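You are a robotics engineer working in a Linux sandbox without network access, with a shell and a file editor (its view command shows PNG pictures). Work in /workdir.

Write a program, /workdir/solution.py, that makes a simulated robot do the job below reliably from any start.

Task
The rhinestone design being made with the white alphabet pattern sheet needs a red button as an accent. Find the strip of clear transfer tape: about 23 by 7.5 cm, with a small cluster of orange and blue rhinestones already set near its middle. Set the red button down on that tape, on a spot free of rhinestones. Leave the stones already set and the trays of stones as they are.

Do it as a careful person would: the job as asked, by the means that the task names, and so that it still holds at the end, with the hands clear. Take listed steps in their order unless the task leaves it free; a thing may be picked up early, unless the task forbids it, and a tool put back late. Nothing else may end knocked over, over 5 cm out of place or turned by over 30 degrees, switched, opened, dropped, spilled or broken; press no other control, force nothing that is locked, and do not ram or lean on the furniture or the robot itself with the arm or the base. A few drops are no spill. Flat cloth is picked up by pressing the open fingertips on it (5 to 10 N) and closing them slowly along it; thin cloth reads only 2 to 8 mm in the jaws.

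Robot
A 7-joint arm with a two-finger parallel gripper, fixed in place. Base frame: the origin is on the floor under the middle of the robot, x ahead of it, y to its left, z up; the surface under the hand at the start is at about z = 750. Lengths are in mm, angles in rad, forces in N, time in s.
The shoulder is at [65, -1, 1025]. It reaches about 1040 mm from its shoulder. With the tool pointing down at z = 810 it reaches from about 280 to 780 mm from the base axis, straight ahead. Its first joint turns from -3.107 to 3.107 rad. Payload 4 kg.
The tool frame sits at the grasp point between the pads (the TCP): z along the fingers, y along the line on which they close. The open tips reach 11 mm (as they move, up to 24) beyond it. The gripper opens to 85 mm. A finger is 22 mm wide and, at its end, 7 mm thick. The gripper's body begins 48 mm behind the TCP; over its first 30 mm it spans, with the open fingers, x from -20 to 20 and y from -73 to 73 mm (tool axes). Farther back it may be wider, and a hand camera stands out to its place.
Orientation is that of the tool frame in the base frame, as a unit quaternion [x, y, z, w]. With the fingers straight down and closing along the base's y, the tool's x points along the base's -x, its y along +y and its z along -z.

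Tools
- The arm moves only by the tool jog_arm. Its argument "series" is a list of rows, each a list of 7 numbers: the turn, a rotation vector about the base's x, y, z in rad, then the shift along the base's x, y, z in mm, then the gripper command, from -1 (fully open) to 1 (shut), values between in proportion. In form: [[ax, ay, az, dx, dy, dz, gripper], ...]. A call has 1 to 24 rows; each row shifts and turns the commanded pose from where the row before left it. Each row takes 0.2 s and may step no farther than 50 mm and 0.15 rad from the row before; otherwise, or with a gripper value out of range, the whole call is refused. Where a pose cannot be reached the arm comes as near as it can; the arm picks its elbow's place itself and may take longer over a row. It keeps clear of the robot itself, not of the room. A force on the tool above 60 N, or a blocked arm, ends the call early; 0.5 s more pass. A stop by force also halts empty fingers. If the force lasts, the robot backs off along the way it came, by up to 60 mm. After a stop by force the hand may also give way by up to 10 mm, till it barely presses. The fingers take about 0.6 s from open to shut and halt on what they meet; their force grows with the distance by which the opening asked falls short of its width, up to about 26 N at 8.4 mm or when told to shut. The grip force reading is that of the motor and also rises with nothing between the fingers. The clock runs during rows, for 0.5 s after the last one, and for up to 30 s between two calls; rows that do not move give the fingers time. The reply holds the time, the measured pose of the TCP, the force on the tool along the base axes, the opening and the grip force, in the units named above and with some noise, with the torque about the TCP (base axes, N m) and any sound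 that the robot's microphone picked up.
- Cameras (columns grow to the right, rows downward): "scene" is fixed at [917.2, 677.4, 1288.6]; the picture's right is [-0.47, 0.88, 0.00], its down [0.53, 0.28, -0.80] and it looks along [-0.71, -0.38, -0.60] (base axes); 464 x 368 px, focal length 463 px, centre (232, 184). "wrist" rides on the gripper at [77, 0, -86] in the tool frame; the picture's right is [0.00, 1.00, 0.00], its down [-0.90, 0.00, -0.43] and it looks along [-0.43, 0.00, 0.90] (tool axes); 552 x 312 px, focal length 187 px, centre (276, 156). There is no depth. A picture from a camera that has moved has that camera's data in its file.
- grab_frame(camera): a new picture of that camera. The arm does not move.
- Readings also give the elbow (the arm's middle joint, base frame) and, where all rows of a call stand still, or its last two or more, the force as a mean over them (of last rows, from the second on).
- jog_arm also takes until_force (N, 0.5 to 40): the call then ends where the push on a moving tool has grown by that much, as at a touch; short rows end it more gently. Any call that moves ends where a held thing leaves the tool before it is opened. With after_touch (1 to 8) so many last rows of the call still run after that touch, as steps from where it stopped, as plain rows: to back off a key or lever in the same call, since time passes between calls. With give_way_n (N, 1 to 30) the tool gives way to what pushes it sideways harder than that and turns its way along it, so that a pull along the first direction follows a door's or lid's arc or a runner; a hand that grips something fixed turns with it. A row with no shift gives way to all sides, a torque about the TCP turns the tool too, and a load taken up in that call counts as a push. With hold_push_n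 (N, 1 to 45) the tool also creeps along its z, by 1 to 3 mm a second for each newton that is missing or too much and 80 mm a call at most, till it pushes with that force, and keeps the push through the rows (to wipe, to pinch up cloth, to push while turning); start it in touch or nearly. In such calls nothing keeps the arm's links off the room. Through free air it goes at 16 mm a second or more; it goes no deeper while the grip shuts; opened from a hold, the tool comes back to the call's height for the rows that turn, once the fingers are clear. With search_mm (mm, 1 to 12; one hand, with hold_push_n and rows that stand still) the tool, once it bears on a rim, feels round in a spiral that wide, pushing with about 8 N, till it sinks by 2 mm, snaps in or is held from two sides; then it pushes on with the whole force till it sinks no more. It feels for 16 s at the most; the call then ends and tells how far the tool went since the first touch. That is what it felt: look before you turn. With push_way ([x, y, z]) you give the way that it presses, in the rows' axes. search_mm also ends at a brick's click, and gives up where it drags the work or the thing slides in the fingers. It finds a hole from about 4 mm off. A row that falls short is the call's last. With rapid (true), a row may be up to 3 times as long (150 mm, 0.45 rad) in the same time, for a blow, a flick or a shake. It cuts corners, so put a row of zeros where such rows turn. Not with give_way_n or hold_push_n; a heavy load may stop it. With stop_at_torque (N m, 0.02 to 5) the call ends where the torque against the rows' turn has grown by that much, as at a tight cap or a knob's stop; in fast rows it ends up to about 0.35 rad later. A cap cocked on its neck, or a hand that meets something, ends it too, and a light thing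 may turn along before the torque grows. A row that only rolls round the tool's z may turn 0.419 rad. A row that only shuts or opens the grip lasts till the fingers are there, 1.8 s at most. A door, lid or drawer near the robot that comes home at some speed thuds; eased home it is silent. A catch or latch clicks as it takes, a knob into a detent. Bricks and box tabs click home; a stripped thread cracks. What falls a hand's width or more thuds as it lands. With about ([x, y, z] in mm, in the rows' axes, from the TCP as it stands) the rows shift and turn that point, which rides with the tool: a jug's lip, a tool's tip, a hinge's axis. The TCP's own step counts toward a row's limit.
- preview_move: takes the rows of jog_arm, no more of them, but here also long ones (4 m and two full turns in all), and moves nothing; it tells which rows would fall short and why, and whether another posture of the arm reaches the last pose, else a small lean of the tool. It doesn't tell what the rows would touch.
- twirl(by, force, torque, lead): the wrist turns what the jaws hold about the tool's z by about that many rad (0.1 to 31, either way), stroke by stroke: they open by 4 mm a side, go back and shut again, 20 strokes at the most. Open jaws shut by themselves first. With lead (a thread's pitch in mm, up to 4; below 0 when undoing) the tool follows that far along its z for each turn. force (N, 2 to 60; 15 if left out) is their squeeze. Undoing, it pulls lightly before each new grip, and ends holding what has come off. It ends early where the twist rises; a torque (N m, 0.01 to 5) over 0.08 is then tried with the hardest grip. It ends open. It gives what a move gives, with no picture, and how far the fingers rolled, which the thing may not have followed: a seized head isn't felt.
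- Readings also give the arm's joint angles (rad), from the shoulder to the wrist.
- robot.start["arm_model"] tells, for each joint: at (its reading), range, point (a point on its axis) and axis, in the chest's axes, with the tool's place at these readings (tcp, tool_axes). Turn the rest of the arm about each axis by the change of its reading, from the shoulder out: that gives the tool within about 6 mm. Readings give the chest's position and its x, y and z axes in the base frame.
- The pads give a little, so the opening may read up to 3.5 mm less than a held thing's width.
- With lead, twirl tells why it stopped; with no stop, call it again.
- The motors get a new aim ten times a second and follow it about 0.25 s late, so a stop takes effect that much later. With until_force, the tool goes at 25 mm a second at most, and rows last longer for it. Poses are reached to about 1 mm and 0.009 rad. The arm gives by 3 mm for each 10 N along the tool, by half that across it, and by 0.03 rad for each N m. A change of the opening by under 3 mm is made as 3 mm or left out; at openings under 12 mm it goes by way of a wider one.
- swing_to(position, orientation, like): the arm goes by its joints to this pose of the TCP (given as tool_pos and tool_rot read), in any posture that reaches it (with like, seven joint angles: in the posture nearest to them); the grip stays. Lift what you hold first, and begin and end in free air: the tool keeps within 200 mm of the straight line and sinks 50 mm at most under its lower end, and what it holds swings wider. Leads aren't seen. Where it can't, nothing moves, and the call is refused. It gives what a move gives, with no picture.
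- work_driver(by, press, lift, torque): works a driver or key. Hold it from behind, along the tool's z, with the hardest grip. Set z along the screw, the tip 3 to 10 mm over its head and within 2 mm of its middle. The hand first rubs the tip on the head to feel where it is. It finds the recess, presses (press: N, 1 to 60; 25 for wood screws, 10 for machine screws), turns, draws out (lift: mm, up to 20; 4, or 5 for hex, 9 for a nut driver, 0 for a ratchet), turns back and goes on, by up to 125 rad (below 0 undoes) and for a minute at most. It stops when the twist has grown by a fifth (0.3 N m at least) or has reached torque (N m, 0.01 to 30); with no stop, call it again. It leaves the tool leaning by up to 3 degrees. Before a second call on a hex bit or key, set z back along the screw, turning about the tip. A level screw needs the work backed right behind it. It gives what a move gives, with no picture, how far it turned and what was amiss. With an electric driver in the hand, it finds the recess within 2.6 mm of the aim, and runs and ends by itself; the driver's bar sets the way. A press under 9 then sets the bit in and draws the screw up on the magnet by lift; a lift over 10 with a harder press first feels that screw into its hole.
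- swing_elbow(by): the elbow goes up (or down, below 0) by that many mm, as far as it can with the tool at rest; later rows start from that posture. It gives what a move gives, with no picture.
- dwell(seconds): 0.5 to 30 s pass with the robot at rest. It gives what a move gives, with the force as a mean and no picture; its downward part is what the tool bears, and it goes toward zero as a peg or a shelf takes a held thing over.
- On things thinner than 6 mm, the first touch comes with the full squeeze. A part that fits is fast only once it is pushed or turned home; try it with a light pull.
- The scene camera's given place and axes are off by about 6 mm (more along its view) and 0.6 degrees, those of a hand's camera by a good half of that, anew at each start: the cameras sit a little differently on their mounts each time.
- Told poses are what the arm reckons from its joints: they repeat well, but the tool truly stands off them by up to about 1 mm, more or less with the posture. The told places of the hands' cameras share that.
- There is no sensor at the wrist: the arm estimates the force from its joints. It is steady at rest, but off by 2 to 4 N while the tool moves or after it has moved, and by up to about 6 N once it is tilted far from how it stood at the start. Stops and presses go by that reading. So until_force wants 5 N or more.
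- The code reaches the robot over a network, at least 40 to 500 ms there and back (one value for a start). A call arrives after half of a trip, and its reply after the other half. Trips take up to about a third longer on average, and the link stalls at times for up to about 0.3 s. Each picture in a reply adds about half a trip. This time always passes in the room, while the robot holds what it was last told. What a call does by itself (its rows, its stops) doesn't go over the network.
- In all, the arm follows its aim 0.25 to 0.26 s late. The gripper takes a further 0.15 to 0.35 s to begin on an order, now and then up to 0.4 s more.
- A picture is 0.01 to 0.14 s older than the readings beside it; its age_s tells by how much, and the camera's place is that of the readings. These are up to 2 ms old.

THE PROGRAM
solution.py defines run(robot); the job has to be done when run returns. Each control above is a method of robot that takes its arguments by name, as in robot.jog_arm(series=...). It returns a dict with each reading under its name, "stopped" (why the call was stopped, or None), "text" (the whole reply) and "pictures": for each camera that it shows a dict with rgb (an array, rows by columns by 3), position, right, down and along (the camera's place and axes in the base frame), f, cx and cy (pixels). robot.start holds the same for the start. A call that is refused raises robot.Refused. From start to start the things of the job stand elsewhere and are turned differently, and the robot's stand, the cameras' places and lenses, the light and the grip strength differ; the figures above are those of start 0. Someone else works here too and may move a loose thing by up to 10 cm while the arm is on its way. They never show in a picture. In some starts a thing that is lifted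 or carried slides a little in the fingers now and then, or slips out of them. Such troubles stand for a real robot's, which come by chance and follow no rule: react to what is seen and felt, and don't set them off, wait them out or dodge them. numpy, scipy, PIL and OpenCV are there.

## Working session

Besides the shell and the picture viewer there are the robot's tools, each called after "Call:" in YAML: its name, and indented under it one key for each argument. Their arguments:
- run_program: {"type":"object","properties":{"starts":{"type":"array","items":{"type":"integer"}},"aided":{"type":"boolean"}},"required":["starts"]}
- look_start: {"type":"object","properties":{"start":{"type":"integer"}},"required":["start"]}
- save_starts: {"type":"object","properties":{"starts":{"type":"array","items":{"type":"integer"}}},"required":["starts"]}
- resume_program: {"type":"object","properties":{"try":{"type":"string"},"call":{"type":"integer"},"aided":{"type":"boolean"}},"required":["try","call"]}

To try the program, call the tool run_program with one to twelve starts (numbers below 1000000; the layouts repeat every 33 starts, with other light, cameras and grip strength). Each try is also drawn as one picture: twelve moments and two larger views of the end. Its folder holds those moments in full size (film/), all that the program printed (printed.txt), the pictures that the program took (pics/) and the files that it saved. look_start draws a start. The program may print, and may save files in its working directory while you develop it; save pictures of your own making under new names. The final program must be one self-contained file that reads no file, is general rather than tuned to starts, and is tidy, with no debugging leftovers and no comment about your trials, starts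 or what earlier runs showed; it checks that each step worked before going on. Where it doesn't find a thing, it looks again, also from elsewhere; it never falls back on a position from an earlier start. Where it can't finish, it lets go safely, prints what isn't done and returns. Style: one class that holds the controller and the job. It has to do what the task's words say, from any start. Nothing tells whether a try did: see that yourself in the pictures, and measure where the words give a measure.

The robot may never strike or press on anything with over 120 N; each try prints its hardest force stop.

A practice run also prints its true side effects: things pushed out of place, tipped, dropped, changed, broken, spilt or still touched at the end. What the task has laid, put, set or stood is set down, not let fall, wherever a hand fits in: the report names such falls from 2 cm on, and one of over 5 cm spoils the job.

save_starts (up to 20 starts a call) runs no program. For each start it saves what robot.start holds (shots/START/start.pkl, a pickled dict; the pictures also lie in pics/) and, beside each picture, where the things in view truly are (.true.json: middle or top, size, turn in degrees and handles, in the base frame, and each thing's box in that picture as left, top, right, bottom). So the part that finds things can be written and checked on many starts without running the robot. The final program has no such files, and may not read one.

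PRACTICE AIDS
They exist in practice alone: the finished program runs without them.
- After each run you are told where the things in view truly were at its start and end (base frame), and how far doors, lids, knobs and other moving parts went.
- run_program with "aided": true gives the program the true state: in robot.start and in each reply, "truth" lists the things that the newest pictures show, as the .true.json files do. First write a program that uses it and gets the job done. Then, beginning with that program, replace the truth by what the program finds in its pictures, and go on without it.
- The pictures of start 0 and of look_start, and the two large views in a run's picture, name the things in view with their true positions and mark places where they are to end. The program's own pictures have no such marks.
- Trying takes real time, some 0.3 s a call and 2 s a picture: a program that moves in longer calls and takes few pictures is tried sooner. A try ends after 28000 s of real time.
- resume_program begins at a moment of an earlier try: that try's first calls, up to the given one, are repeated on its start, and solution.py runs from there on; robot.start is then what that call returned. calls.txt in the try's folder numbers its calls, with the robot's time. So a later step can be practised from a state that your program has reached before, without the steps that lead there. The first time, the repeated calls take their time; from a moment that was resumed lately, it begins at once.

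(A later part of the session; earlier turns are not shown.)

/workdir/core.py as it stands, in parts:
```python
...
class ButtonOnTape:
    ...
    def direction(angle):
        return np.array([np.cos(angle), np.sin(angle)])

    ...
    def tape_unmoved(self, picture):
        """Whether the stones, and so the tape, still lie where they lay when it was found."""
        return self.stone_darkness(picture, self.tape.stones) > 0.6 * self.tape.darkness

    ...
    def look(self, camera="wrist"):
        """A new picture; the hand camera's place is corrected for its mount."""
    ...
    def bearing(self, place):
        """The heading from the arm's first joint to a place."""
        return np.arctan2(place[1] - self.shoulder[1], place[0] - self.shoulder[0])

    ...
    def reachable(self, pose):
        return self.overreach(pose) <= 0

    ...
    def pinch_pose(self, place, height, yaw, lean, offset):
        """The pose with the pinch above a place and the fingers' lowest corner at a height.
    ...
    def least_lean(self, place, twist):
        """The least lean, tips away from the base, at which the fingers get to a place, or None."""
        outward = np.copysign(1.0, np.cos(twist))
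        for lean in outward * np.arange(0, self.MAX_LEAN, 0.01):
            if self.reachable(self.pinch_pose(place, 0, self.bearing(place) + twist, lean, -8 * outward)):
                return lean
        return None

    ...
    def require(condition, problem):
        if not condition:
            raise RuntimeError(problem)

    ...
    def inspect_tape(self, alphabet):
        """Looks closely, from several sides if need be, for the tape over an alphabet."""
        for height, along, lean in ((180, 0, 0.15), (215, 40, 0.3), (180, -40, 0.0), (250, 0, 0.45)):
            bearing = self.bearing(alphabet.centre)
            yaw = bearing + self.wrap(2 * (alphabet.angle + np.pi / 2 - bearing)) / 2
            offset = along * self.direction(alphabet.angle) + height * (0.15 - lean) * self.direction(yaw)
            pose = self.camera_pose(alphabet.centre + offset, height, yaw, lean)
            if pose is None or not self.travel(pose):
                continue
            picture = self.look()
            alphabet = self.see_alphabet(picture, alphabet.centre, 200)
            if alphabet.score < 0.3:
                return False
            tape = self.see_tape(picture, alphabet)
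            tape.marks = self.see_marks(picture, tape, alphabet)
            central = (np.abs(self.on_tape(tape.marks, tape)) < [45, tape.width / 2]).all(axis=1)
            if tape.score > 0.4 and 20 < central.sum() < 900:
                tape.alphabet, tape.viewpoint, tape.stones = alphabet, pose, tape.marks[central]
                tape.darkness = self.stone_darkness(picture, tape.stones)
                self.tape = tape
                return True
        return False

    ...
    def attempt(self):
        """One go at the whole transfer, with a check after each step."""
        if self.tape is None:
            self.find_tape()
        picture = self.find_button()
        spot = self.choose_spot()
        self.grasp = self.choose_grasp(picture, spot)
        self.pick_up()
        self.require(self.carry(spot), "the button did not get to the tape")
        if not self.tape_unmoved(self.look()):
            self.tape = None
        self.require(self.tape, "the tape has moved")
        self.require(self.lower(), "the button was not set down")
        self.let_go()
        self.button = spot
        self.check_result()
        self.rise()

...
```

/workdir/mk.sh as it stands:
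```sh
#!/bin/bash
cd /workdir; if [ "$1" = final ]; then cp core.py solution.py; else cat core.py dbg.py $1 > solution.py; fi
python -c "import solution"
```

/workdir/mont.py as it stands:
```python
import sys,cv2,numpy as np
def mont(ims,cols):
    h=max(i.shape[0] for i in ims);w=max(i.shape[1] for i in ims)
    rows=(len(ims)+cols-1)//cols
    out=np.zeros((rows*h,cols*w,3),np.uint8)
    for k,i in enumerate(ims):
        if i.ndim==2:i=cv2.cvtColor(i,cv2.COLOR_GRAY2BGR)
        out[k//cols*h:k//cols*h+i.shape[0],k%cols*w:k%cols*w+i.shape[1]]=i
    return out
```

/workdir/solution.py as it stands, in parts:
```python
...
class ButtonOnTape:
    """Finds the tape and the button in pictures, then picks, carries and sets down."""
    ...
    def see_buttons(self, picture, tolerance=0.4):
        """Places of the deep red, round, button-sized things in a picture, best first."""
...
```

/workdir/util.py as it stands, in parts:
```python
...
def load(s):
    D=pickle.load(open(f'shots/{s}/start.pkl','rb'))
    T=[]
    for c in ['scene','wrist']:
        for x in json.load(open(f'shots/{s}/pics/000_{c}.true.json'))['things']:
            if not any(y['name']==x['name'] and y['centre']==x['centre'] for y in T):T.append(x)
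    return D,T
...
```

```bash
cd /workdir && python - <<'E'
s=open('core.py').read()
a="""            if self.reachable(self.pinch_pose(place, 0, self.bearing(place) + twist, lean, -8 * outward)):
"""
b="""            pose = self.pinch_pose(place, 0, self.bearing(place) + twist, lean, -8 * outward)
            if self.reachable(pose):
"""
assert a in s; s=s.replace(a,b)
a="""            offset = along * self.direction(alphabet.angle) + height * (0.15 - lean) * self.direction(yaw)
"""
b="""            offset = (along * self.direction(alphabet.angle)
                      + height * (0.15 - lean) * self.direction(yaw))
"""
assert a in s; s=s.replace(a,b)
a="""        if not self.tape_unmoved(self.look()):
            self.tape = None
        self.require(self.tape, "the tape has moved")
"""
b="""        if not self.tape_unmoved(self.look()):
            self.tape = None
            raise RuntimeError("the tape has moved")
"""
assert a in s; s=s.replace(a,b)
open('core.py','w').write(s)
E
./mk.sh final && cmp core.py solution.py && md5sum solution.py && cat ends.py
```

```text
c441458000a9125fac6ce08a46688d83  solution.py
import sys,glob,cv2
from mont import mont
ims=[]
for d in sorted(glob.glob(f'runs/{sys.argv[1]}_*')):
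    f=sorted(glob.glob(d+'/pics/*_wrist.png'))[-1]
    i=cv2.imread(f)[20:200,116:436];i=cv2.resize(i,None,fx=1.6,fy=1.6,interpolation=cv2.INTER_CUBIC)
    cv2.putText(i,d[9:],(5,20),0,.7,(0,160,0),2);ims.append(i)
cv2.imwrite('v/a.png',mont(ims,3))
```

Call:
run_program:
  starts: [53,54,55,57,59,61,62,63,64,71,74,56]

```text
start 53: the program ran to its end; ended at 59 s after 36 calls; force stops 0; side effects: none; picture: runs/017_start53/film.png
truly, at the start (base frame, mm): button middle [542.0, 342.0, 752.0], turned -96.0 degrees; transfer tape middle [291.0, 488.0, 750.0], its own corners [[405.0, 518.0, 750.0], [179.0, 525.0, 750.0], [177.0, 457.0, 750.0], [403.0, 450.0, 750.0]], 100% lying open; tray of green stones middle [148.0, 506.0, 755.0], turned 67.0 degrees; tray of purple stones middle [138.0, 586.0, 755.0], turned 131.0 degrees; pattern sheet middle [300.0, 500.0, 750.0], its own corners [[453.0, 598.0, 750.0], [156.0, 612.0, 750.0], [147.0, 402.0, 750.0], [444.0, 388.0, 750.0]], 100% lying open; tray of orange stones middle [226.0, 642.0, 755.0], turned -46.0 degrees; tray of blue stones middle [303.0, 592.0, 756.0], turned 89.0 degrees; yellow sorting tray middle [55.0, 731.0, 755.0], turned -160.0 degrees; squeegee middle [-75.0, 715.0, 756.0], turned -102.0 degrees; wax picker middle [393.0, 399.0, 753.0], turned 131.0 degrees
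truly, at the end (base frame, mm): button middle [340.0, 486.0, 752.0], turned -94.0 degrees; transfer tape middle [291.0, 488.0, 750.0], its own corners [[405.0, 519.0, 750.0], [179.0, 525.0, 750.0], [177.0, 457.0, 750.0], [403.0, 450.0, 750.0]], 100% lying open; pattern sheet middle [300.0, 500.0, 750.0], its own corners [[453.0, 598.0, 750.0], [156.0, 612.0, 750.0], [147.0, 402.0, 750.0], [444.0, 388.0, 750.0]], 100% lying open; wax picker middle [393.0, 399.0, 753.0], turned 131.0 degrees; tray of blue stones middle [303.0, 592.0, 756.0], turned 89.0 degrees; tray of green stones middle [148.0, 505.0, 755.0], turned 67.0 degrees; tray of purple stones middle [138.0, 586.0, 755.0], turned 131.0 degrees; roll of transfer tape middle [635.0, 385.0, 784.0], turned -180.0 degrees; pink sorting tray middle [646.0, 497.0, 755.0], turned -85.0 degrees
Done: the red button lies on the tape, clear of the rhinestones.

start 54: the program ran to its end; ended at 102 s after 69 calls; force stops 0; side effects: none; picture: runs/017_start54/film.png
truly, at the start (base frame, mm): button middle [567.0, 431.0, 752.0], turned 163.0 degrees; transfer tape middle [291.0, 488.0, 750.0], its own corners [[405.0, 518.0, 750.0], [179.0, 525.0, 750.0], [177.0, 457.0, 750.0], [403.0, 450.0, 750.0]], 100% lying open; wax picker middle [393.0, 399.0, 753.0], turned 131.0 degrees; pattern sheet middle [300.0, 500.0, 750.0], its own corners [[453.0, 598.0, 750.0], [157.0, 612.0, 750.0], [147.0, 402.0, 750.0], [444.0, 388.0, 750.0]], 100% lying open; roll of transfer tape middle [635.0, 385.0, 784.0], turned 180.0 degrees; tray of green stones middle [148.0, 505.0, 755.0], turned 67.0 degrees; tray of blue stones middle [303.0, 591.0, 756.0], turned 89.0 degrees; tray of purple stones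 middle [138.0, 586.0, 755.0], turned 131.0 degrees; pot lid middle [713.0, 368.0, 772.0], turned 180.0 degrees; button middle [510.0, 602.0, 752.0], turned 180.0 degrees; red stone pot middle [713.0, 368.0, 761.0], turned 180.0 degrees; pot lid middle [713.0, 435.0, 772.0], turned 180.0 degrees; tray of orange stones middle [226.0, 642.0, 755.0], turned -46.0 degrees
truly, at the end (base frame, mm): button middle [340.0, 484.0, 752.0], turned 151.0 degrees; transfer tape middle [291.0, 488.0, 750.0], its own corners [[405.0, 518.0, 750.0], [179.0, 525.0, 750.0], [177.0, 457.0, 750.0], [403.0, 450.0, 750.0]], 100% lying open; pattern sheet middle [300.0, 500.0, 750.0], its own corners [[453.0, 598.0, 750.0], [157.0, 612.0, 750.0], [147.0, 402.0, 750.0], [444.0, 388.0, 750.0]], 100% lying open; wax picker middle [393.0, 399.0, 753.0], turned 131.0 degrees; tray of blue stones middle [303.0, 591.0, 756.0], turned 89.0 degrees; tray of green stones middle [148.0, 505.0, 755.0], turned 67.0 degrees; tray of purple stones middle [138.0, 586.0, 755.0], turned 131.0 degrees; tray of orange stones middle [226.0, 642.0, 755.0], turned -46.0 degrees; roll of transfer tape middle [635.0, 385.0, 784.0], turned 180.0 degrees; pot lid middle [713.0, 435.0, 772.0], turned 180.0 degrees; pot lid middle [713.0, 368.0, 772.0], turned 180.0 degrees; red stone pot middle [713.0, 368.0, 761.0], turned 180.0 degrees
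truly, parts that move: tweezer leg turns from 0 (shut) to 4 (open) degrees: -0 at the start, -0 to -0 on the way, -0 at the end
Attempt 1 failed: the button has moved.
Attempt 2 failed: the button did not get to the tape.
Done: the red button lies on the tape, clear of the rhinestones.

start 55: the program ran to its end; ended at 93 s after 57 calls; force stops 0; side effects: none; picture: runs/017_start55/film.png
truly, at the start (base frame, mm): button middle [468.0, 552.0, 752.0], turned -110.0 degrees; transfer tape middle [191.0, 488.0, 750.0], its own corners [[305.0, 518.0, 750.0], [79.0, 525.0, 750.0], [77.0, 457.0, 750.0], [303.0, 450.0, 750.0]], 100% lying open; tray of green stones middle [48.0, 506.0, 755.0], turned 67.0 degrees; tray of purple stones middle [38.0, 586.0, 755.0], turned 131.0 degrees; pattern sheet middle [200.0, 500.0, 750.0], its own corners [[353.0, 598.0, 750.0], [56.0, 612.0, 750.0], [47.0, 402.0, 750.0], [344.0, 388.0, 750.0]], 100% lying open; tray of blue stones middle [203.0, 592.0, 756.0], turned 89.0 degrees; tray of orange stones middle [126.0, 642.0, 755.0], turned -46.0 degrees; wax picker middle [293.0, 399.0, 753.0], turned 131.0 degrees; yellow sorting tray middle [-45.0, 731.0, 755.0], turned -160.0 degrees; squeegee middle [-175.0, 715.0, 756.0], turned -102.0 degrees
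truly, at the end (base frame, mm): button middle [240.0, 488.0, 752.0], turned -99.0 degrees; transfer tape middle [191.0, 488.0, 750.0], its own corners [[305.0, 518.0, 750.0], [79.0, 525.0, 750.0], [77.0, 457.0, 750.0], [303.0, 450.0, 750.0]], 100% lying open; pattern sheet middle [200.0, 500.0, 750.0], its own corners [[353.0, 598.0, 750.0], [56.0, 612.0, 750.0], [47.0, 402.0, 750.0], [344.0, 388.0, 750.0]], 100% lying open; wax picker middle [293.0, 399.0, 753.0], turned 131.0 degrees; tray of blue stones middle [203.0, 592.0, 756.0], turned 89.0 degrees; tray of green stones middle [48.0, 506.0, 755.0], turned 67.0 degrees; tray of purple stones middle [38.0, 586.0, 755.0], turned 131.0 degrees; tray of orange stones middle [126.0, 642.0, 755.0], turned -46.0 degrees; button middle [410.0, 623.0, 752.0], turned 180.0 degrees; roll of transfer tape middle [535.0, 385.0, 784.0], turned -180.0 degrees; pink sorting tray middle [546.0, 497.0, 755.0], turned -85.0 degrees; tweezer leg middle [453.0, 698.0, 754.0], turned to -0.0 degrees (shut 0.0, open 4.0); tweezers middle [457.0, 705.0, 754.0], turned 180.0 degrees; yellow sorting tray middle [-45.0, 731.0, 755.0], turned -160.0 degrees; stone brush middle [520.0, 672.0, 755.0], turned -88.0 degrees; pot lid middle [613.0, 435.0, 772.0], turned -180.0 degrees
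truly, parts that move: tweezer leg turns from 0 (shut) to 4 (open) degrees: -0 at the start, -0 to -0 on the way, -0 at the end
Attempt 1 failed: the button did not get to the tape.
Done: the red button lies on the tape, clear of the rhinestones.

start 57: the program ran to its end; ended at 65 s after 47 calls; force stops 0; side effects: none; picture: runs/017_start57/film.png
truly, at the start (base frame, mm): button middle [507.0, 514.0, 752.0], turned -114.0 degrees; transfer tape middle [291.0, 538.0, 750.0], its own corners [[405.0, 568.0, 750.0], [179.0, 575.0, 750.0], [177.0, 507.0, 750.0], [403.0, 500.0, 750.0]], 100% lying open; wax picker middle [393.0, 449.0, 753.0], turned 131.0 degrees; roll of transfer tape middle [635.0, 435.0, 784.0], turned 180.0 degrees; pot lid middle [713.0, 418.0, 772.0], turned 180.0 degrees; pattern sheet middle [300.0, 550.0, 750.0], its own corners [[453.0, 648.0, 750.0], [157.0, 662.0, 750.0], [147.0, 452.0, 750.0], [444.0, 438.0, 750.0]], 100% lying open; pink sorting tray middle [646.0, 547.0, 755.0], turned -85.0 degrees; button middle [560.0, 600.0, 752.0], turned 180.0 degrees; pot lid middle [777.0, 420.0, 772.0], turned 180.0 degrees; pot lid middle [774.0, 487.0, 772.0], turned 180.0 degrees; tray of blue stones middle [303.0, 641.0, 756.0], turned 89.0 degrees
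truly, at the end (base frame, mm): button middle [340.0, 535.0, 752.0], turned -109.0 degrees; transfer tape middle [291.0, 538.0, 750.0], its own corners [[405.0, 568.0, 750.0], [179.0, 575.0, 750.0], [177.0, 507.0, 750.0], [403.0, 500.0, 750.0]], 100% lying open; pattern sheet middle [300.0, 550.0, 750.0], its own corners [[453.0, 648.0, 750.0], [157.0, 662.0, 750.0], [147.0, 452.0, 750.0], [444.0, 438.0, 750.0]], 100% lying open; wax picker middle [393.0, 449.0, 753.0], turned 131.0 degrees; tray of blue stones middle [303.0, 641.0, 756.0], turned 89.0 degrees; tray of green stones middle [148.0, 555.0, 755.0], turned 67.0 degrees; tray of purple stones middle [138.0, 636.0, 755.0], turned 131.0 degrees; button middle [560.0, 600.0, 752.0], turned 180.0 degrees; roll of transfer tape middle [635.0, 435.0, 784.0], turned 180.0 degrees; pink sorting tray middle [646.0, 547.0, 755.0], turned -85.0 degrees; stone brush middle [620.0, 722.0, 755.0], turned -88.0 degrees; pot lid middle [713.0, 418.0, 772.0], turned 180.0 degrees
truly, parts that move: tweezer leg turns from 0 (shut) to 4 (open) degrees: -0 at the start, -0 to -0 on the way, -0 at the end
Attempt 1 failed: the button is not to be seen under the hand.
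Done: the red button lies on the tape, clear of the rhinestones.

start 59: the program ran to its end; ended at 62 s after 36 calls; force stops 0; side effects: none; picture: runs/017_start59/film.png
truly, at the start (base frame, mm): button middle [332.0, 625.0, 752.0], turned -135.0 degrees; transfer tape middle [141.0, 488.0, 750.0], its own corners [[255.0, 518.0, 750.0], [29.0, 525.0, 750.0], [27.0, 457.0, 750.0], [253.0, 450.0, 750.0]], 100% lying open; roll of transfer tape middle [485.0, 385.0, 784.0], turned -180.0 degrees; wax picker middle [243.0, 399.0, 753.0], turned 131.0 degrees; pot lid middle [563.0, 368.0, 772.0], turned -180.0 degrees; pot lid middle [563.0, 435.0, 772.0], turned -180.0 degrees; pink sorting tray middle [496.0, 497.0, 755.0], turned -85.0 degrees; button middle [408.0, 550.0, 752.0], turned 180.0 degrees; pot lid middle [627.0, 370.0, 772.0], turned -180.0 degrees; pattern sheet middle [150.0, 500.0, 750.0], its own corners [[303.0, 598.0, 750.0], [6.0, 612.0, 750.0], [-3.0, 402.0, 750.0], [294.0, 388.0, 750.0]], 100% lying open; pot lid middle [624.0, 437.0, 772.0], turned -180.0 degrees; pot lid middle [694.0, 366.0, 772.0], turned -180.0 degrees; tray of blue stones middle [153.0, 592.0, 756.0], turned 89.0 degrees; pot lid middle [693.0, 438.0, 772.0], turned -180.0 degrees
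truly, at the end (base frame, mm): button middle [188.0, 483.0, 752.0], turned -136.0 degrees; transfer tape middle [141.0, 488.0, 750.0], its own corners [[255.0, 518.0, 750.0], [29.0, 525.0, 750.0], [27.0, 457.0, 750.0], [253.0, 450.0, 750.0]], 100% lying open; pattern sheet middle [150.0, 500.0, 750.0], its own corners [[303.0, 598.0, 750.0], [6.0, 612.0, 750.0], [-3.0, 402.0, 750.0], [294.0, 388.0, 750.0]], 100% lying open; wax picker middle [243.0, 399.0, 753.0], turned 131.0 degrees; tray of blue stones middle [153.0, 592.0, 756.0], turned 89.0 degrees; tray of green stones middle [-2.0, 506.0, 755.0], turned 67.0 degrees; tray of purple stones middle [-12.0, 586.0, 755.0], turned 131.0 degrees; tray of orange stones middle [76.0, 642.0, 755.0], turned -46.0 degrees; button middle [408.0, 550.0, 752.0], turned 180.0 degrees; roll of transfer tape middle [485.0, 385.0, 784.0], turned -180.0 degrees; tweezer leg middle [403.0, 698.0, 754.0], turned to -0.0 degrees (shut 0.0, open 4.0); tweezers middle [407.0, 705.0, 754.0], turned 180.0 degrees; yellow sorting tray middle [-95.0, 731.0, 755.0], turned -160.0 degrees
truly, parts that move: tweezer leg turns from 0 (shut) to 4 (open) degrees: -0 at the start, -0 to -0 on the way, -0 at the end
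Done: the red button lies on the tape, clear of the rhinestones.

start 61: the program ran to its end; ended at 82 s after 57 calls; force stops 0; side effects: none; picture: runs/017_start61/film.png
truly, at the start (base frame, mm): button middle [471.0, 558.0, 752.0], turned 2.0 degrees; transfer tape middle [291.0, 438.0, 750.0], its own corners [[405.0, 468.0, 750.0], [179.0, 475.0, 750.0], [177.0, 407.0, 750.0], [403.0, 400.0, 750.0]], 100% lying open; pattern sheet middle [300.0, 450.0, 750.0], its own corners [[453.0, 548.0, 750.0], [156.0, 562.0, 750.0], [147.0, 352.0, 750.0], [444.0, 338.0, 750.0]], 100% lying open; tray of blue stones middle [303.0, 542.0, 756.0], turned 89.0 degrees; tray of green stones middle [148.0, 456.0, 755.0], turned 67.0 degrees; tray of orange stones middle [226.0, 592.0, 755.0], turned -46.0 degrees; tray of purple stones middle [138.0, 536.0, 755.0], turned 131.0 degrees; wax picker middle [393.0, 349.0, 753.0], turned 131.0 degrees; button middle [548.0, 500.0, 752.0], turned 180.0 degrees; yellow sorting tray middle [55.0, 681.0, 755.0], turned -160.0 degrees; tweezer leg middle [553.0, 648.0, 754.0], turned to -0.0 degrees (shut 0.0, open 4.0); tweezers middle [557.0, 655.0, 754.0], turned 180.0 degrees; roll of transfer tape middle [635.0, 335.0, 784.0], turned -180.0 degrees; pink sorting tray middle [646.0, 447.0, 755.0], turned -85.0 degrees; stone brush middle [620.0, 622.0, 755.0], turned -88.0 degrees; squeegee middle [-75.0, 665.0, 756.0], turned -102.0 degrees
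truly, at the end (base frame, mm): button middle [341.0, 437.0, 752.0], turned 10.0 degrees; transfer tape middle [289.0, 437.0, 750.0], its own corners [[403.0, 468.0, 750.0], [177.0, 475.0, 750.0], [175.0, 407.0, 750.0], [401.0, 400.0, 750.0]], 100% lying open; pattern sheet middle [298.0, 450.0, 750.0], its own corners [[451.0, 548.0, 750.0], [154.0, 561.0, 750.0], [145.0, 352.0, 750.0], [442.0, 339.0, 750.0]], 100% lying open; wax picker middle [391.0, 349.0, 753.0], turned 131.0 degrees; tray of blue stones middle [301.0, 542.0, 756.0], turned 89.0 degrees; tray of green stones middle [146.0, 456.0, 755.0], turned 67.0 degrees; tray of purple stones middle [136.0, 536.0, 755.0], turned 130.0 degrees; tray of orange stones middle [226.0, 592.0, 755.0], turned -46.0 degrees; button middle [548.0, 500.0, 752.0], turned 180.0 degrees; roll of transfer tape middle [635.0, 335.0, 784.0], turned -180.0 degrees; tweezer leg middle [553.0, 648.0, 754.0], turned to -0.0 degrees (shut 0.0, open 4.0); tweezers middle [557.0, 655.0, 754.0], turned 180.0 degrees; stone brush middle [620.0, 622.0, 755.0], turned -88.0 degrees; yellow sorting tray middle [55.0, 681.0, 755.0], turned -160.0 degrees
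truly, parts that move: tweezer leg turns from 0 (shut) to 4 (open) degrees: -0 at the start, -0 to -0 on the way, -0 at the end
Attempt 1 failed: the button did not get to the tape.
Done: the red button lies on the tape, clear of the rhinestones.

start 62: the program ran to its end; ended at 55 s after 36 calls; force stops 0; side effects: none; picture: runs/017_start62/film.png
truly, at the start (base frame, mm): button middle [560.0, 464.0, 752.0], turned -98.0 degrees; transfer tape middle [291.0, 438.0, 750.0], its own corners [[405.0, 468.0, 750.0], [179.0, 475.0, 750.0], [177.0, 407.0, 750.0], [403.0, 400.0, 750.0]], 100% lying open; tray of green stones middle [148.0, 455.0, 755.0], turned 67.0 degrees; tray of purple stones middle [138.0, 536.0, 755.0], turned 131.0 degrees; tray of orange stones middle [226.0, 592.0, 755.0], turned -46.0 degrees; yellow sorting tray middle [55.0, 681.0, 755.0], turned -160.0 degrees; pattern sheet middle [300.0, 450.0, 750.0], its own corners [[453.0, 548.0, 750.0], [157.0, 562.0, 750.0], [147.0, 352.0, 750.0], [444.0, 338.0, 750.0]], 100% lying open; tray of blue stones middle [303.0, 541.0, 756.0], turned 89.0 degrees; squeegee middle [-75.0, 665.0, 756.0], turned -102.0 degrees; wax picker middle [393.0, 349.0, 753.0], turned 131.0 degrees
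truly, at the end (base frame, mm): button middle [339.0, 437.0, 752.0], turned -98.0 degrees; transfer tape middle [291.0, 438.0, 750.0], its own corners [[405.0, 468.0, 750.0], [179.0, 475.0, 750.0], [177.0, 407.0, 750.0], [403.0, 400.0, 750.0]], 100% lying open; pattern sheet middle [300.0, 450.0, 750.0], its own corners [[453.0, 548.0, 750.0], [157.0, 562.0, 750.0], [147.0, 352.0, 750.0], [444.0, 338.0, 750.0]], 100% lying open; wax picker middle [393.0, 349.0, 753.0], turned 131.0 degrees; tray of blue stones middle [303.0, 541.0, 756.0], turned 89.0 degrees; tray of green stones middle [148.0, 455.0, 755.0], turned 67.0 degrees; tray of purple stones middle [138.0, 536.0, 755.0], turned 131.0 degrees; tray of orange stones middle [226.0, 592.0, 755.0], turned -46.0 degrees; button middle [510.0, 582.0, 752.0], turned 180.0 degrees; roll of transfer tape middle [635.0, 335.0, 784.0], turned 180.0 degrees; pink sorting tray middle [646.0, 447.0, 755.0], turned -85.0 degrees; yellow sorting tray middle [55.0, 681.0, 755.0], turned -160.0 degrees; stone brush middle [620.0, 622.0, 755.0], turned -88.0 degrees; pot lid middle [713.0, 385.0, 772.0], turned 180.0 degrees; pot lid middle [713.0, 318.0, 772.0], turned 180.0 degrees
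truly, parts that move: tweezer leg turns from 0 (shut) to 4 (open) degrees: -0 at the start, -0 to -0 on the way, -0 at the end
Done: the red button lies on the tape, clear of the rhinestones.

start 63: the program ran to its end; ended at 65 s after 37 calls; force stops 0; side effects: none; picture: runs/017_start63/film.png
truly, at the start (base frame, mm): button middle [717.0, -214.0, 752.0], turned -103.0 degrees; transfer tape middle [488.0, -91.0, 750.0], its own corners [[519.0, -205.0, 750.0], [525.0, 21.0, 750.0], [457.0, 23.0, 750.0], [450.0, -203.0, 750.0]], 100% lying open; wax picker middle [399.0, -193.0, 753.0], turned 41.0 degrees; pattern sheet middle [500.0, -100.0, 750.0], its own corners [[598.0, -253.0, 750.0], [612.0, 44.0, 750.0], [402.0, 53.0, 750.0], [388.0, -243.0, 750.0]], 100% lying open; roll of transfer tape middle [385.0, -435.0, 784.0], turned 90.0 degrees; tray of blue stones middle [592.0, -103.0, 756.0], turned -1.0 degrees; button middle [595.0, -310.0, 752.0], turned 90.0 degrees; pink sorting tray middle [498.0, -446.0, 755.0], turned -175.0 degrees; pot lid middle [368.0, -513.0, 772.0], turned 90.0 degrees; pot lid middle [435.0, -513.0, 772.0], turned 90.0 degrees; tray of green stones middle [505.0, 53.0, 755.0], turned -23.0 degrees; tray of purple stones middle [586.0, 63.0, 755.0], turned 41.0 degrees; tray of orange stones middle [642.0, -25.0, 755.0], turned -136.0 degrees; pot lid middle [370.0, -577.0, 772.0], turned 90.0 degrees; pot lid middle [438.0, -573.0, 772.0], turned 90.0 degrees; stone brush middle [672.0, -420.0, 755.0], turned -178.0 degrees
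truly, at the end (base frame, mm): button middle [486.0, -139.0, 752.0], turned -102.0 degrees; transfer tape middle [488.0, -91.0, 750.0], its own corners [[519.0, -205.0, 750.0], [525.0, 21.0, 750.0], [457.0, 23.0, 750.0], [450.0, -203.0, 750.0]], 100% lying open; pattern sheet middle [500.0, -100.0, 750.0], its own corners [[598.0, -253.0, 750.0], [612.0, 44.0, 750.0], [402.0, 53.0, 750.0], [388.0, -243.0, 750.0]], 100% lying open; wax picker middle [399.0, -193.0, 753.0], turned 41.0 degrees; tray of blue stones middle [592.0, -103.0, 756.0], turned -1.0 degrees; tray of green stones middle [505.0, 53.0, 755.0], turned -23.0 degrees; tray of purple stones middle [586.0, 63.0, 755.0], turned 41.0 degrees; tray of orange stones middle [642.0, -25.0, 755.0], turned -136.0 degrees; button middle [595.0, -310.0, 752.0], turned 90.0 degrees; roll of transfer tape middle [385.0, -435.0, 784.0], turned 90.0 degrees; pink sorting tray middle [498.0, -446.0, 755.0], turned -175.0 degrees; tweezer leg middle [698.0, -352.0, 754.0], turned to -0.0 degrees (shut 0.0, open 4.0); tweezers middle [705.0, -357.0, 754.0], turned 90.0 degrees; stone brush middle [672.0, -420.0, 755.0], turned -178.0 degrees; pot lid middle [435.0, -513.0, 772.0], turned 90.0 degrees; pot lid middle [368.0, -513.0, 772.0], turned 90.0 degrees
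truly, parts that move: tweezer leg turns from 0 (shut) to 4 (open) degrees: -0 at the start, -0 to -0 on the way, -0 at the end
Done: the red button lies on the tape, clear of the rhinestones.

start 64: the program ran to its end; ended at 55 s after 36 calls; force stops 0; side effects: none; picture: runs/017_start64/film.png
truly, at the start (base frame, mm): button middle [571.0, 515.0, 752.0], turned 103.0 degrees; transfer tape middle [341.0, 538.0, 750.0], its own corners [[455.0, 568.0, 750.0], [229.0, 575.0, 750.0], [227.0, 507.0, 750.0], [453.0, 500.0, 750.0]], 100% lying open; wax picker middle [443.0, 449.0, 753.0], turned 131.0 degrees; roll of transfer tape middle [685.0, 435.0, 784.0], turned 180.0 degrees; pot lid middle [763.0, 418.0, 772.0], turned 180.0 degrees; pot lid middle [827.0, 420.0, 772.0], turned 180.0 degrees; pink sorting tray middle [696.0, 547.0, 755.0], turned -85.0 degrees; button middle [585.0, 600.0, 752.0], turned 180.0 degrees; pattern sheet middle [350.0, 550.0, 750.0], its own corners [[503.0, 648.0, 750.0], [207.0, 662.0, 750.0], [197.0, 452.0, 750.0], [494.0, 438.0, 750.0]], 100% lying open; pot lid middle [894.0, 416.0, 772.0], turned 180.0 degrees
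truly, at the end (base frame, mm): button middle [391.0, 536.0, 752.0], turned 101.0 degrees; transfer tape middle [341.0, 538.0, 750.0], its own corners [[455.0, 568.0, 750.0], [229.0, 575.0, 750.0], [227.0, 507.0, 750.0], [453.0, 500.0, 750.0]], 100% lying open; pattern sheet middle [350.0, 550.0, 750.0], its own corners [[503.0, 648.0, 750.0], [207.0, 662.0, 750.0], [197.0, 452.0, 750.0], [494.0, 438.0, 750.0]], 100% lying open; wax picker middle [443.0, 449.0, 753.0], turned 131.0 degrees; tray of blue stones middle [353.0, 642.0, 756.0], turned 88.0 degrees; tray of green stones middle [198.0, 555.0, 755.0], turned 67.0 degrees; tray of purple stones middle [188.0, 636.0, 755.0], turned 131.0 degrees; tray of orange stones middle [276.0, 692.0, 755.0], turned -46.0 degrees; button middle [585.0, 600.0, 752.0], turned 180.0 degrees; roll of transfer tape middle [685.0, 435.0, 784.0], turned 180.0 degrees; yellow sorting tray middle [105.0, 781.0, 755.0], turned -160.0 degrees
truly, parts that move: tweezer leg turns from 0 (shut) to 4 (open) degrees: -0 at the start, -0 to -0 on the way, -0 at the end
Done: the red button lies on the tape, clear of the rhinestones.

start 71: the program ran to its end; ended at 55 s after 36 calls; force stops 0; side effects: none; picture: runs/017_start71/film.png
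truly, at the start (base frame, mm): button middle [323.0, 524.0, 752.0], turned -31.0 degrees; transfer tape middle [141.0, 538.0, 750.0], its own corners [[255.0, 568.0, 750.0], [29.0, 575.0, 750.0], [27.0, 507.0, 750.0], [253.0, 500.0, 750.0]], 100% lying open; wax picker middle [243.0, 449.0, 753.0], turned 131.0 degrees; pattern sheet middle [150.0, 550.0, 750.0], its own corners [[303.0, 648.0, 750.0], [7.0, 662.0, 750.0], [-3.0, 452.0, 750.0], [294.0, 438.0, 750.0]], 100% lying open; roll of transfer tape middle [485.0, 435.0, 784.0], turned 180.0 degrees; tray of blue stones middle [153.0, 642.0, 756.0], turned 89.0 degrees; button middle [407.0, 600.0, 752.0], turned 180.0 degrees; pink sorting tray middle [496.0, 547.0, 755.0], turned -85.0 degrees; tray of green stones middle [-2.0, 556.0, 755.0], turned 67.0 degrees; pot lid middle [563.0, 418.0, 772.0], turned 180.0 degrees; pot lid middle [563.0, 485.0, 772.0], turned 180.0 degrees; pot lid middle [627.0, 420.0, 772.0], turned 180.0 degrees; tweezer leg middle [403.0, 747.0, 754.0], turned to -0.0 degrees (shut 0.0, open 4.0); stone brush middle [470.0, 722.0, 755.0], turned -88.0 degrees; tweezers middle [408.0, 755.0, 754.0], turned 180.0 degrees; pot lid middle [624.0, 487.0, 772.0], turned 180.0 degrees
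truly, at the end (base frame, mm): button middle [189.0, 537.0, 752.0], turned -32.0 degrees; transfer tape middle [141.0, 538.0, 750.0], its own corners [[255.0, 568.0, 750.0], [29.0, 575.0, 750.0], [27.0, 507.0, 750.0], [253.0, 500.0, 750.0]], 100% lying open; pattern sheet middle [150.0, 550.0, 750.0], its own corners [[303.0, 648.0, 750.0], [7.0, 662.0, 750.0], [-3.0, 452.0, 750.0], [294.0, 438.0, 750.0]], 100% lying open; wax picker middle [243.0, 449.0, 753.0], turned 131.0 degrees; tray of blue stones middle [153.0, 642.0, 756.0], turned 88.0 degrees; tray of green stones middle [-2.0, 556.0, 755.0], turned 67.0 degrees; tray of purple stones middle [-12.0, 636.0, 755.0], turned 131.0 degrees; button middle [407.0, 600.0, 752.0], turned 180.0 degrees; roll of transfer tape middle [485.0, 435.0, 784.0], turned 180.0 degrees; pink sorting tray middle [496.0, 547.0, 755.0], turned -85.0 degrees; stone brush middle [470.0, 722.0, 755.0], turned -88.0 degrees; pot lid middle [563.0, 485.0, 772.0], turned 180.0 degrees; pot lid middle [563.0, 418.0, 772.0], turned 180.0 degrees
truly, parts that move: tweezer leg turns from 0 (shut) to 4 (open) degrees: -0 at the start, -0 to -0 on the way, -0 at the end
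Done: the red button lies on the tape, clear of the rhinestones.

start 74: the program ran to its end; ended at 57 s after 36 calls; force stops 0; side effects: none; picture: runs/017_start74/film.png
truly, at the start (base frame, mm): button middle [505.0, 607.0, 752.0], turned 0.0 degrees; transfer tape middle [241.0, 588.0, 750.0], its own corners [[355.0, 618.0, 750.0], [129.0, 625.0, 750.0], [127.0, 557.0, 750.0], [353.0, 550.0, 750.0]], 100% lying open; wax picker middle [343.0, 499.0, 753.0], turned 131.0 degrees; roll of transfer tape middle [585.0, 485.0, 784.0], turned 180.0 degrees; pot lid middle [663.0, 468.0, 772.0], turned 180.0 degrees; pattern sheet middle [250.0, 600.0, 750.0], its own corners [[403.0, 698.0, 750.0], [107.0, 712.0, 750.0], [97.0, 502.0, 750.0], [394.0, 488.0, 750.0]], 100% lying open
truly, at the end (base frame, mm): button middle [291.0, 588.0, 752.0], turned 0.0 degrees; transfer tape middle [241.0, 588.0, 750.0], its own corners [[355.0, 618.0, 750.0], [129.0, 625.0, 750.0], [127.0, 557.0, 750.0], [353.0, 550.0, 750.0]], 100% lying open; pattern sheet middle [250.0, 600.0, 750.0], its own corners [[403.0, 698.0, 750.0], [107.0, 712.0, 750.0], [97.0, 502.0, 750.0], [394.0, 488.0, 750.0]], 100% lying open; wax picker middle [343.0, 499.0, 753.0], turned 131.0 degrees; tray of blue stones middle [253.0, 691.0, 756.0], turned 89.0 degrees; tray of green stones middle [98.0, 605.0, 755.0], turned 67.0 degrees; tray of purple stones middle [88.0, 686.0, 755.0], turned 131.0 degrees; button middle [460.0, 702.0, 752.0], turned 180.0 degrees; roll of transfer tape middle [585.0, 485.0, 784.0], turned 180.0 degrees; pink sorting tray middle [596.0, 597.0, 755.0], turned -85.0 degrees; tweezer leg middle [503.0, 797.0, 754.0], turned to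 -0.0 degrees (shut 0.0, open 4.0); tweezers middle [508.0, 805.0, 754.0], turned 180.0 degrees; stone brush middle [570.0, 772.0, 755.0], turned -88.0 degrees; pot lid middle [663.0, 535.0, 772.0], turned 180.0 degrees; pot lid middle [663.0, 468.0, 772.0], turned 180.0 degrees
truly, parts that move: tweezer leg turns from 0 (shut) to 4 (open) degrees: -0 at the start, -0 to -0 on the way, -0 at the end
Done: the red button lies on the tape, clear of the rhinestones.

start 56: the program ran to its end; ended at 69 s after 45 calls; force stops 0; side effects: none; picture: runs/017_start56/film.png
truly, at the start (base frame, mm): button middle [453.0, 509.0, 752.0], turned -95.0 degrees; transfer tape middle [241.0, 488.0, 750.0], its own corners [[355.0, 518.0, 750.0], [129.0, 525.0, 750.0], [127.0, 457.0, 750.0], [353.0, 450.0, 750.0]], 100% lying open; tray of green stones middle [98.0, 505.0, 755.0], turned 67.0 degrees; pattern sheet middle [250.0, 500.0, 750.0], its own corners [[403.0, 598.0, 750.0], [107.0, 612.0, 750.0], [97.0, 402.0, 750.0], [394.0, 388.0, 750.0]], 100% lying open; tray of purple stones middle [88.0, 586.0, 755.0], turned 131.0 degrees; wax picker middle [343.0, 399.0, 753.0], turned 131.0 degrees; tray of blue stones middle [253.0, 591.0, 756.0], turned 89.0 degrees; tray of orange stones middle [176.0, 642.0, 755.0], turned -46.0 degrees; yellow sorting tray middle [5.0, 731.0, 755.0], turned -160.0 degrees
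truly, at the end (base frame, mm): button middle [289.0, 488.0, 752.0], turned -92.0 degrees; transfer tape middle [241.0, 488.0, 750.0], its own corners [[355.0, 518.0, 750.0], [129.0, 525.0, 750.0], [127.0, 457.0, 750.0], [353.0, 450.0, 750.0]], 100% lying open; pattern sheet middle [250.0, 500.0, 750.0], its own corners [[403.0, 598.0, 750.0], [107.0, 612.0, 750.0], [97.0, 402.0, 750.0], [394.0, 388.0, 750.0]], 100% lying open; wax picker middle [343.0, 399.0, 753.0], turned 131.0 degrees; tray of blue stones middle [253.0, 591.0, 756.0], turned 89.0 degrees; tray of green stones middle [98.0, 505.0, 755.0], turned 67.0 degrees; tray of purple stones middle [88.0, 586.0, 755.0], turned 131.0 degrees; tray of orange stones middle [176.0, 642.0, 755.0], turned -46.0 degrees; button middle [460.0, 642.0, 752.0], turned 180.0 degrees; roll of transfer tape middle [585.0, 385.0, 784.0], turned 180.0 degrees; pink sorting tray middle [596.0, 497.0, 755.0], turned -85.0 degrees; tweezer leg middle [503.0, 697.0, 754.0], turned to -0.0 degrees (shut 0.0, open 4.0); stone brush middle [570.0, 672.0, 755.0], turned -88.0 degrees
truly, parts that move: tweezer leg turns from 0 (shut) to 4 (open) degrees: -0 at the start, -0 to -0 on the way, -0 at the end
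Attempt 1 failed: the button has moved.
Done: the red button lies on the tape, clear of the rhinestones.
```

```bash
cd /workdir && python ends.py 017 && for n in 54 55 57 61 56; do echo "== $n"; cat runs/017_start$n/printed.txt; grep -n -i -E "left the tool|thud|stopped" runs/017_start$n/calls.txt | cut -c1-220; done; head -5 runs/017_start55/calls.txt | cut -c1-250; ls runs/017_start57/pics | grep png
```

```text
== 54
Attempt 1 failed: the button has moved.
Attempt 2 failed: the button did not get to the tape.
Done: the red button lies on the tape, clear of the rhinestones.
== 55
Attempt 1 failed: the button did not get to the tape.
Done: the red button lies on the tape, clear of the rhinestones.
== 57
Attempt 1 failed: the button is not to be seen under the hand.
Done: the red button lies on the tape, clear of the rhinestones.
== 61
Attempt 1 failed: the button did not get to the tape.
Done: the red button lies on the tape, clear of the rhinestones.
== 56
Attempt 1 failed: the button has moved.
Done: the red button lies on the tape, clear of the rhinestones.
1 1.4 s jog_arm
2 1.8 s grab_frame
3 7.5 s jog_arm
4 9.8 s jog_arm
5 10.0 s grab_frame
000_scene.png
000_wrist.png
002_scene.png
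006_wrist.png
010_wrist.png
013_wrist.png
017_wrist.png
021_wrist.png
023_wrist.png
027_wrist.png
030_wrist.png
041_wrist.png
056_wrist.png
```

View /workdir/v/a.png

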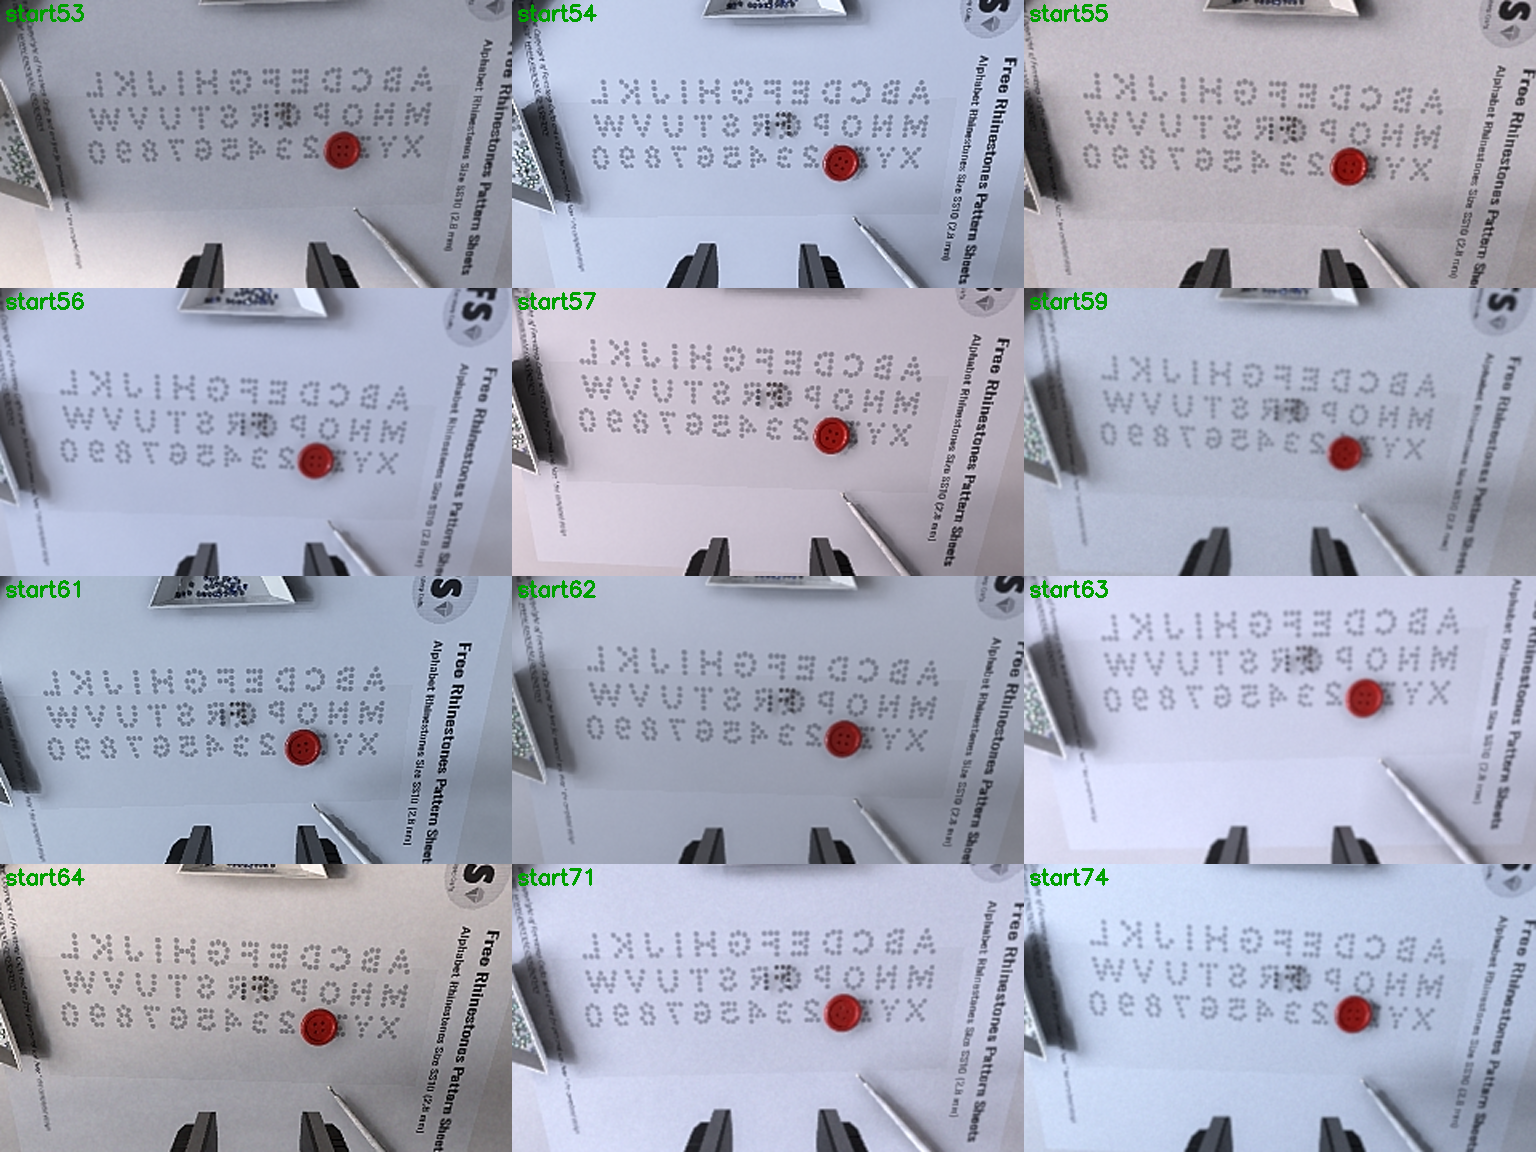

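```bash
cd /workdir && python - <<'E'
import glob,cv2,json,numpy as np
from mont import mont
import solution
J=solution.ButtonOnTape.__new__(solution.ButtonOnTape)
ims=[]
for n in (54,55,56,57,61):
    fs=sorted(glob.glob(f'runs/017_start{n}/pics/*_wrist.png'))[1:]
    out=[]
    for f in fs:
        j=json.load(open(f[:-4]+'.json'))
        p={k:(np.array(v) if isinstance(v,list) else v) for k,v in j.items()}
        p['rgb']=cv2.imread(f)[...,::-1]
        try: b=J.see_buttons(p)
        except Exception as e: print(list(j)); raise
        out.append(f"{f.split('/')[-1][:3]}(z{p['position'][2]-750:.0f}):{np.round(b[0]).astype(int).tolist() if b else '-'}")
    print(n,' '.join(out))
    for f in fs[1:9]:
        i=cv2.resize(cv2.imread(f)[:,96:456],None,fx=.55,fy=.55,interpolation=cv2.INTER_AREA)
        cv2.putText(i,f"{n}:{f.split('/')[-1][:3]}",(3,14),0,.5,(0,200,0),2); ims.append(i)
cv2.imwrite('v/b.png',mont(ims,8))
E
```

```text
54 006(z180):[559, 433] 010(z295):[567, 436] 014(z144):[569, 504] 017(z294):[574, 510] 021(z148):[576, 510] 025(z125):[576, 510] 048(z296):[499, 510] 051(z295):[498, 509] 055(z144):[501, 509] 058(z121):[501, 510] 069(z130):[330, 485] 084(z180):[336, 488]
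55 006(z181):- 010(z296):[468, 555] 014(z145):[469, 555] 017(z122):[468, 554] 034(z295):[393, 546] 037(z295):[395, 545] 041(z144):[395, 545] 044(z121):[395, 545] 056(z129):[230, 480] 071(z180):[241, 491]
56 006(z180):[458, 510] 010(z296):[454, 507] 014(z144):[474, 563] 017(z295):[475, 562] 021(z145):[474, 562] 025(z121):[474, 561] 036(z129):[275, 481] 055(z179):[292, 487]
57 006(z180):[504, 512] 010(z295):[507, 511] 013(z143):[508, 513] 017(z121):- 021(z294):[493, 437] 023(z295):[493, 436] 027(z144):[494, 437] 030(z121):[494, 437] 041(z129):[333, 523] 056(z180):[341, 533]
61 006(z180):- 010(z294):[470, 559] 014(z143):[471, 559] 017(z120):[471, 558] 033(z295):[415, 508] 035(z295):[415, 509] 039(z144):[414, 508] 043(z121):[414, 508] 054(z130):[341, 428] 069(z181):[340, 437]
```

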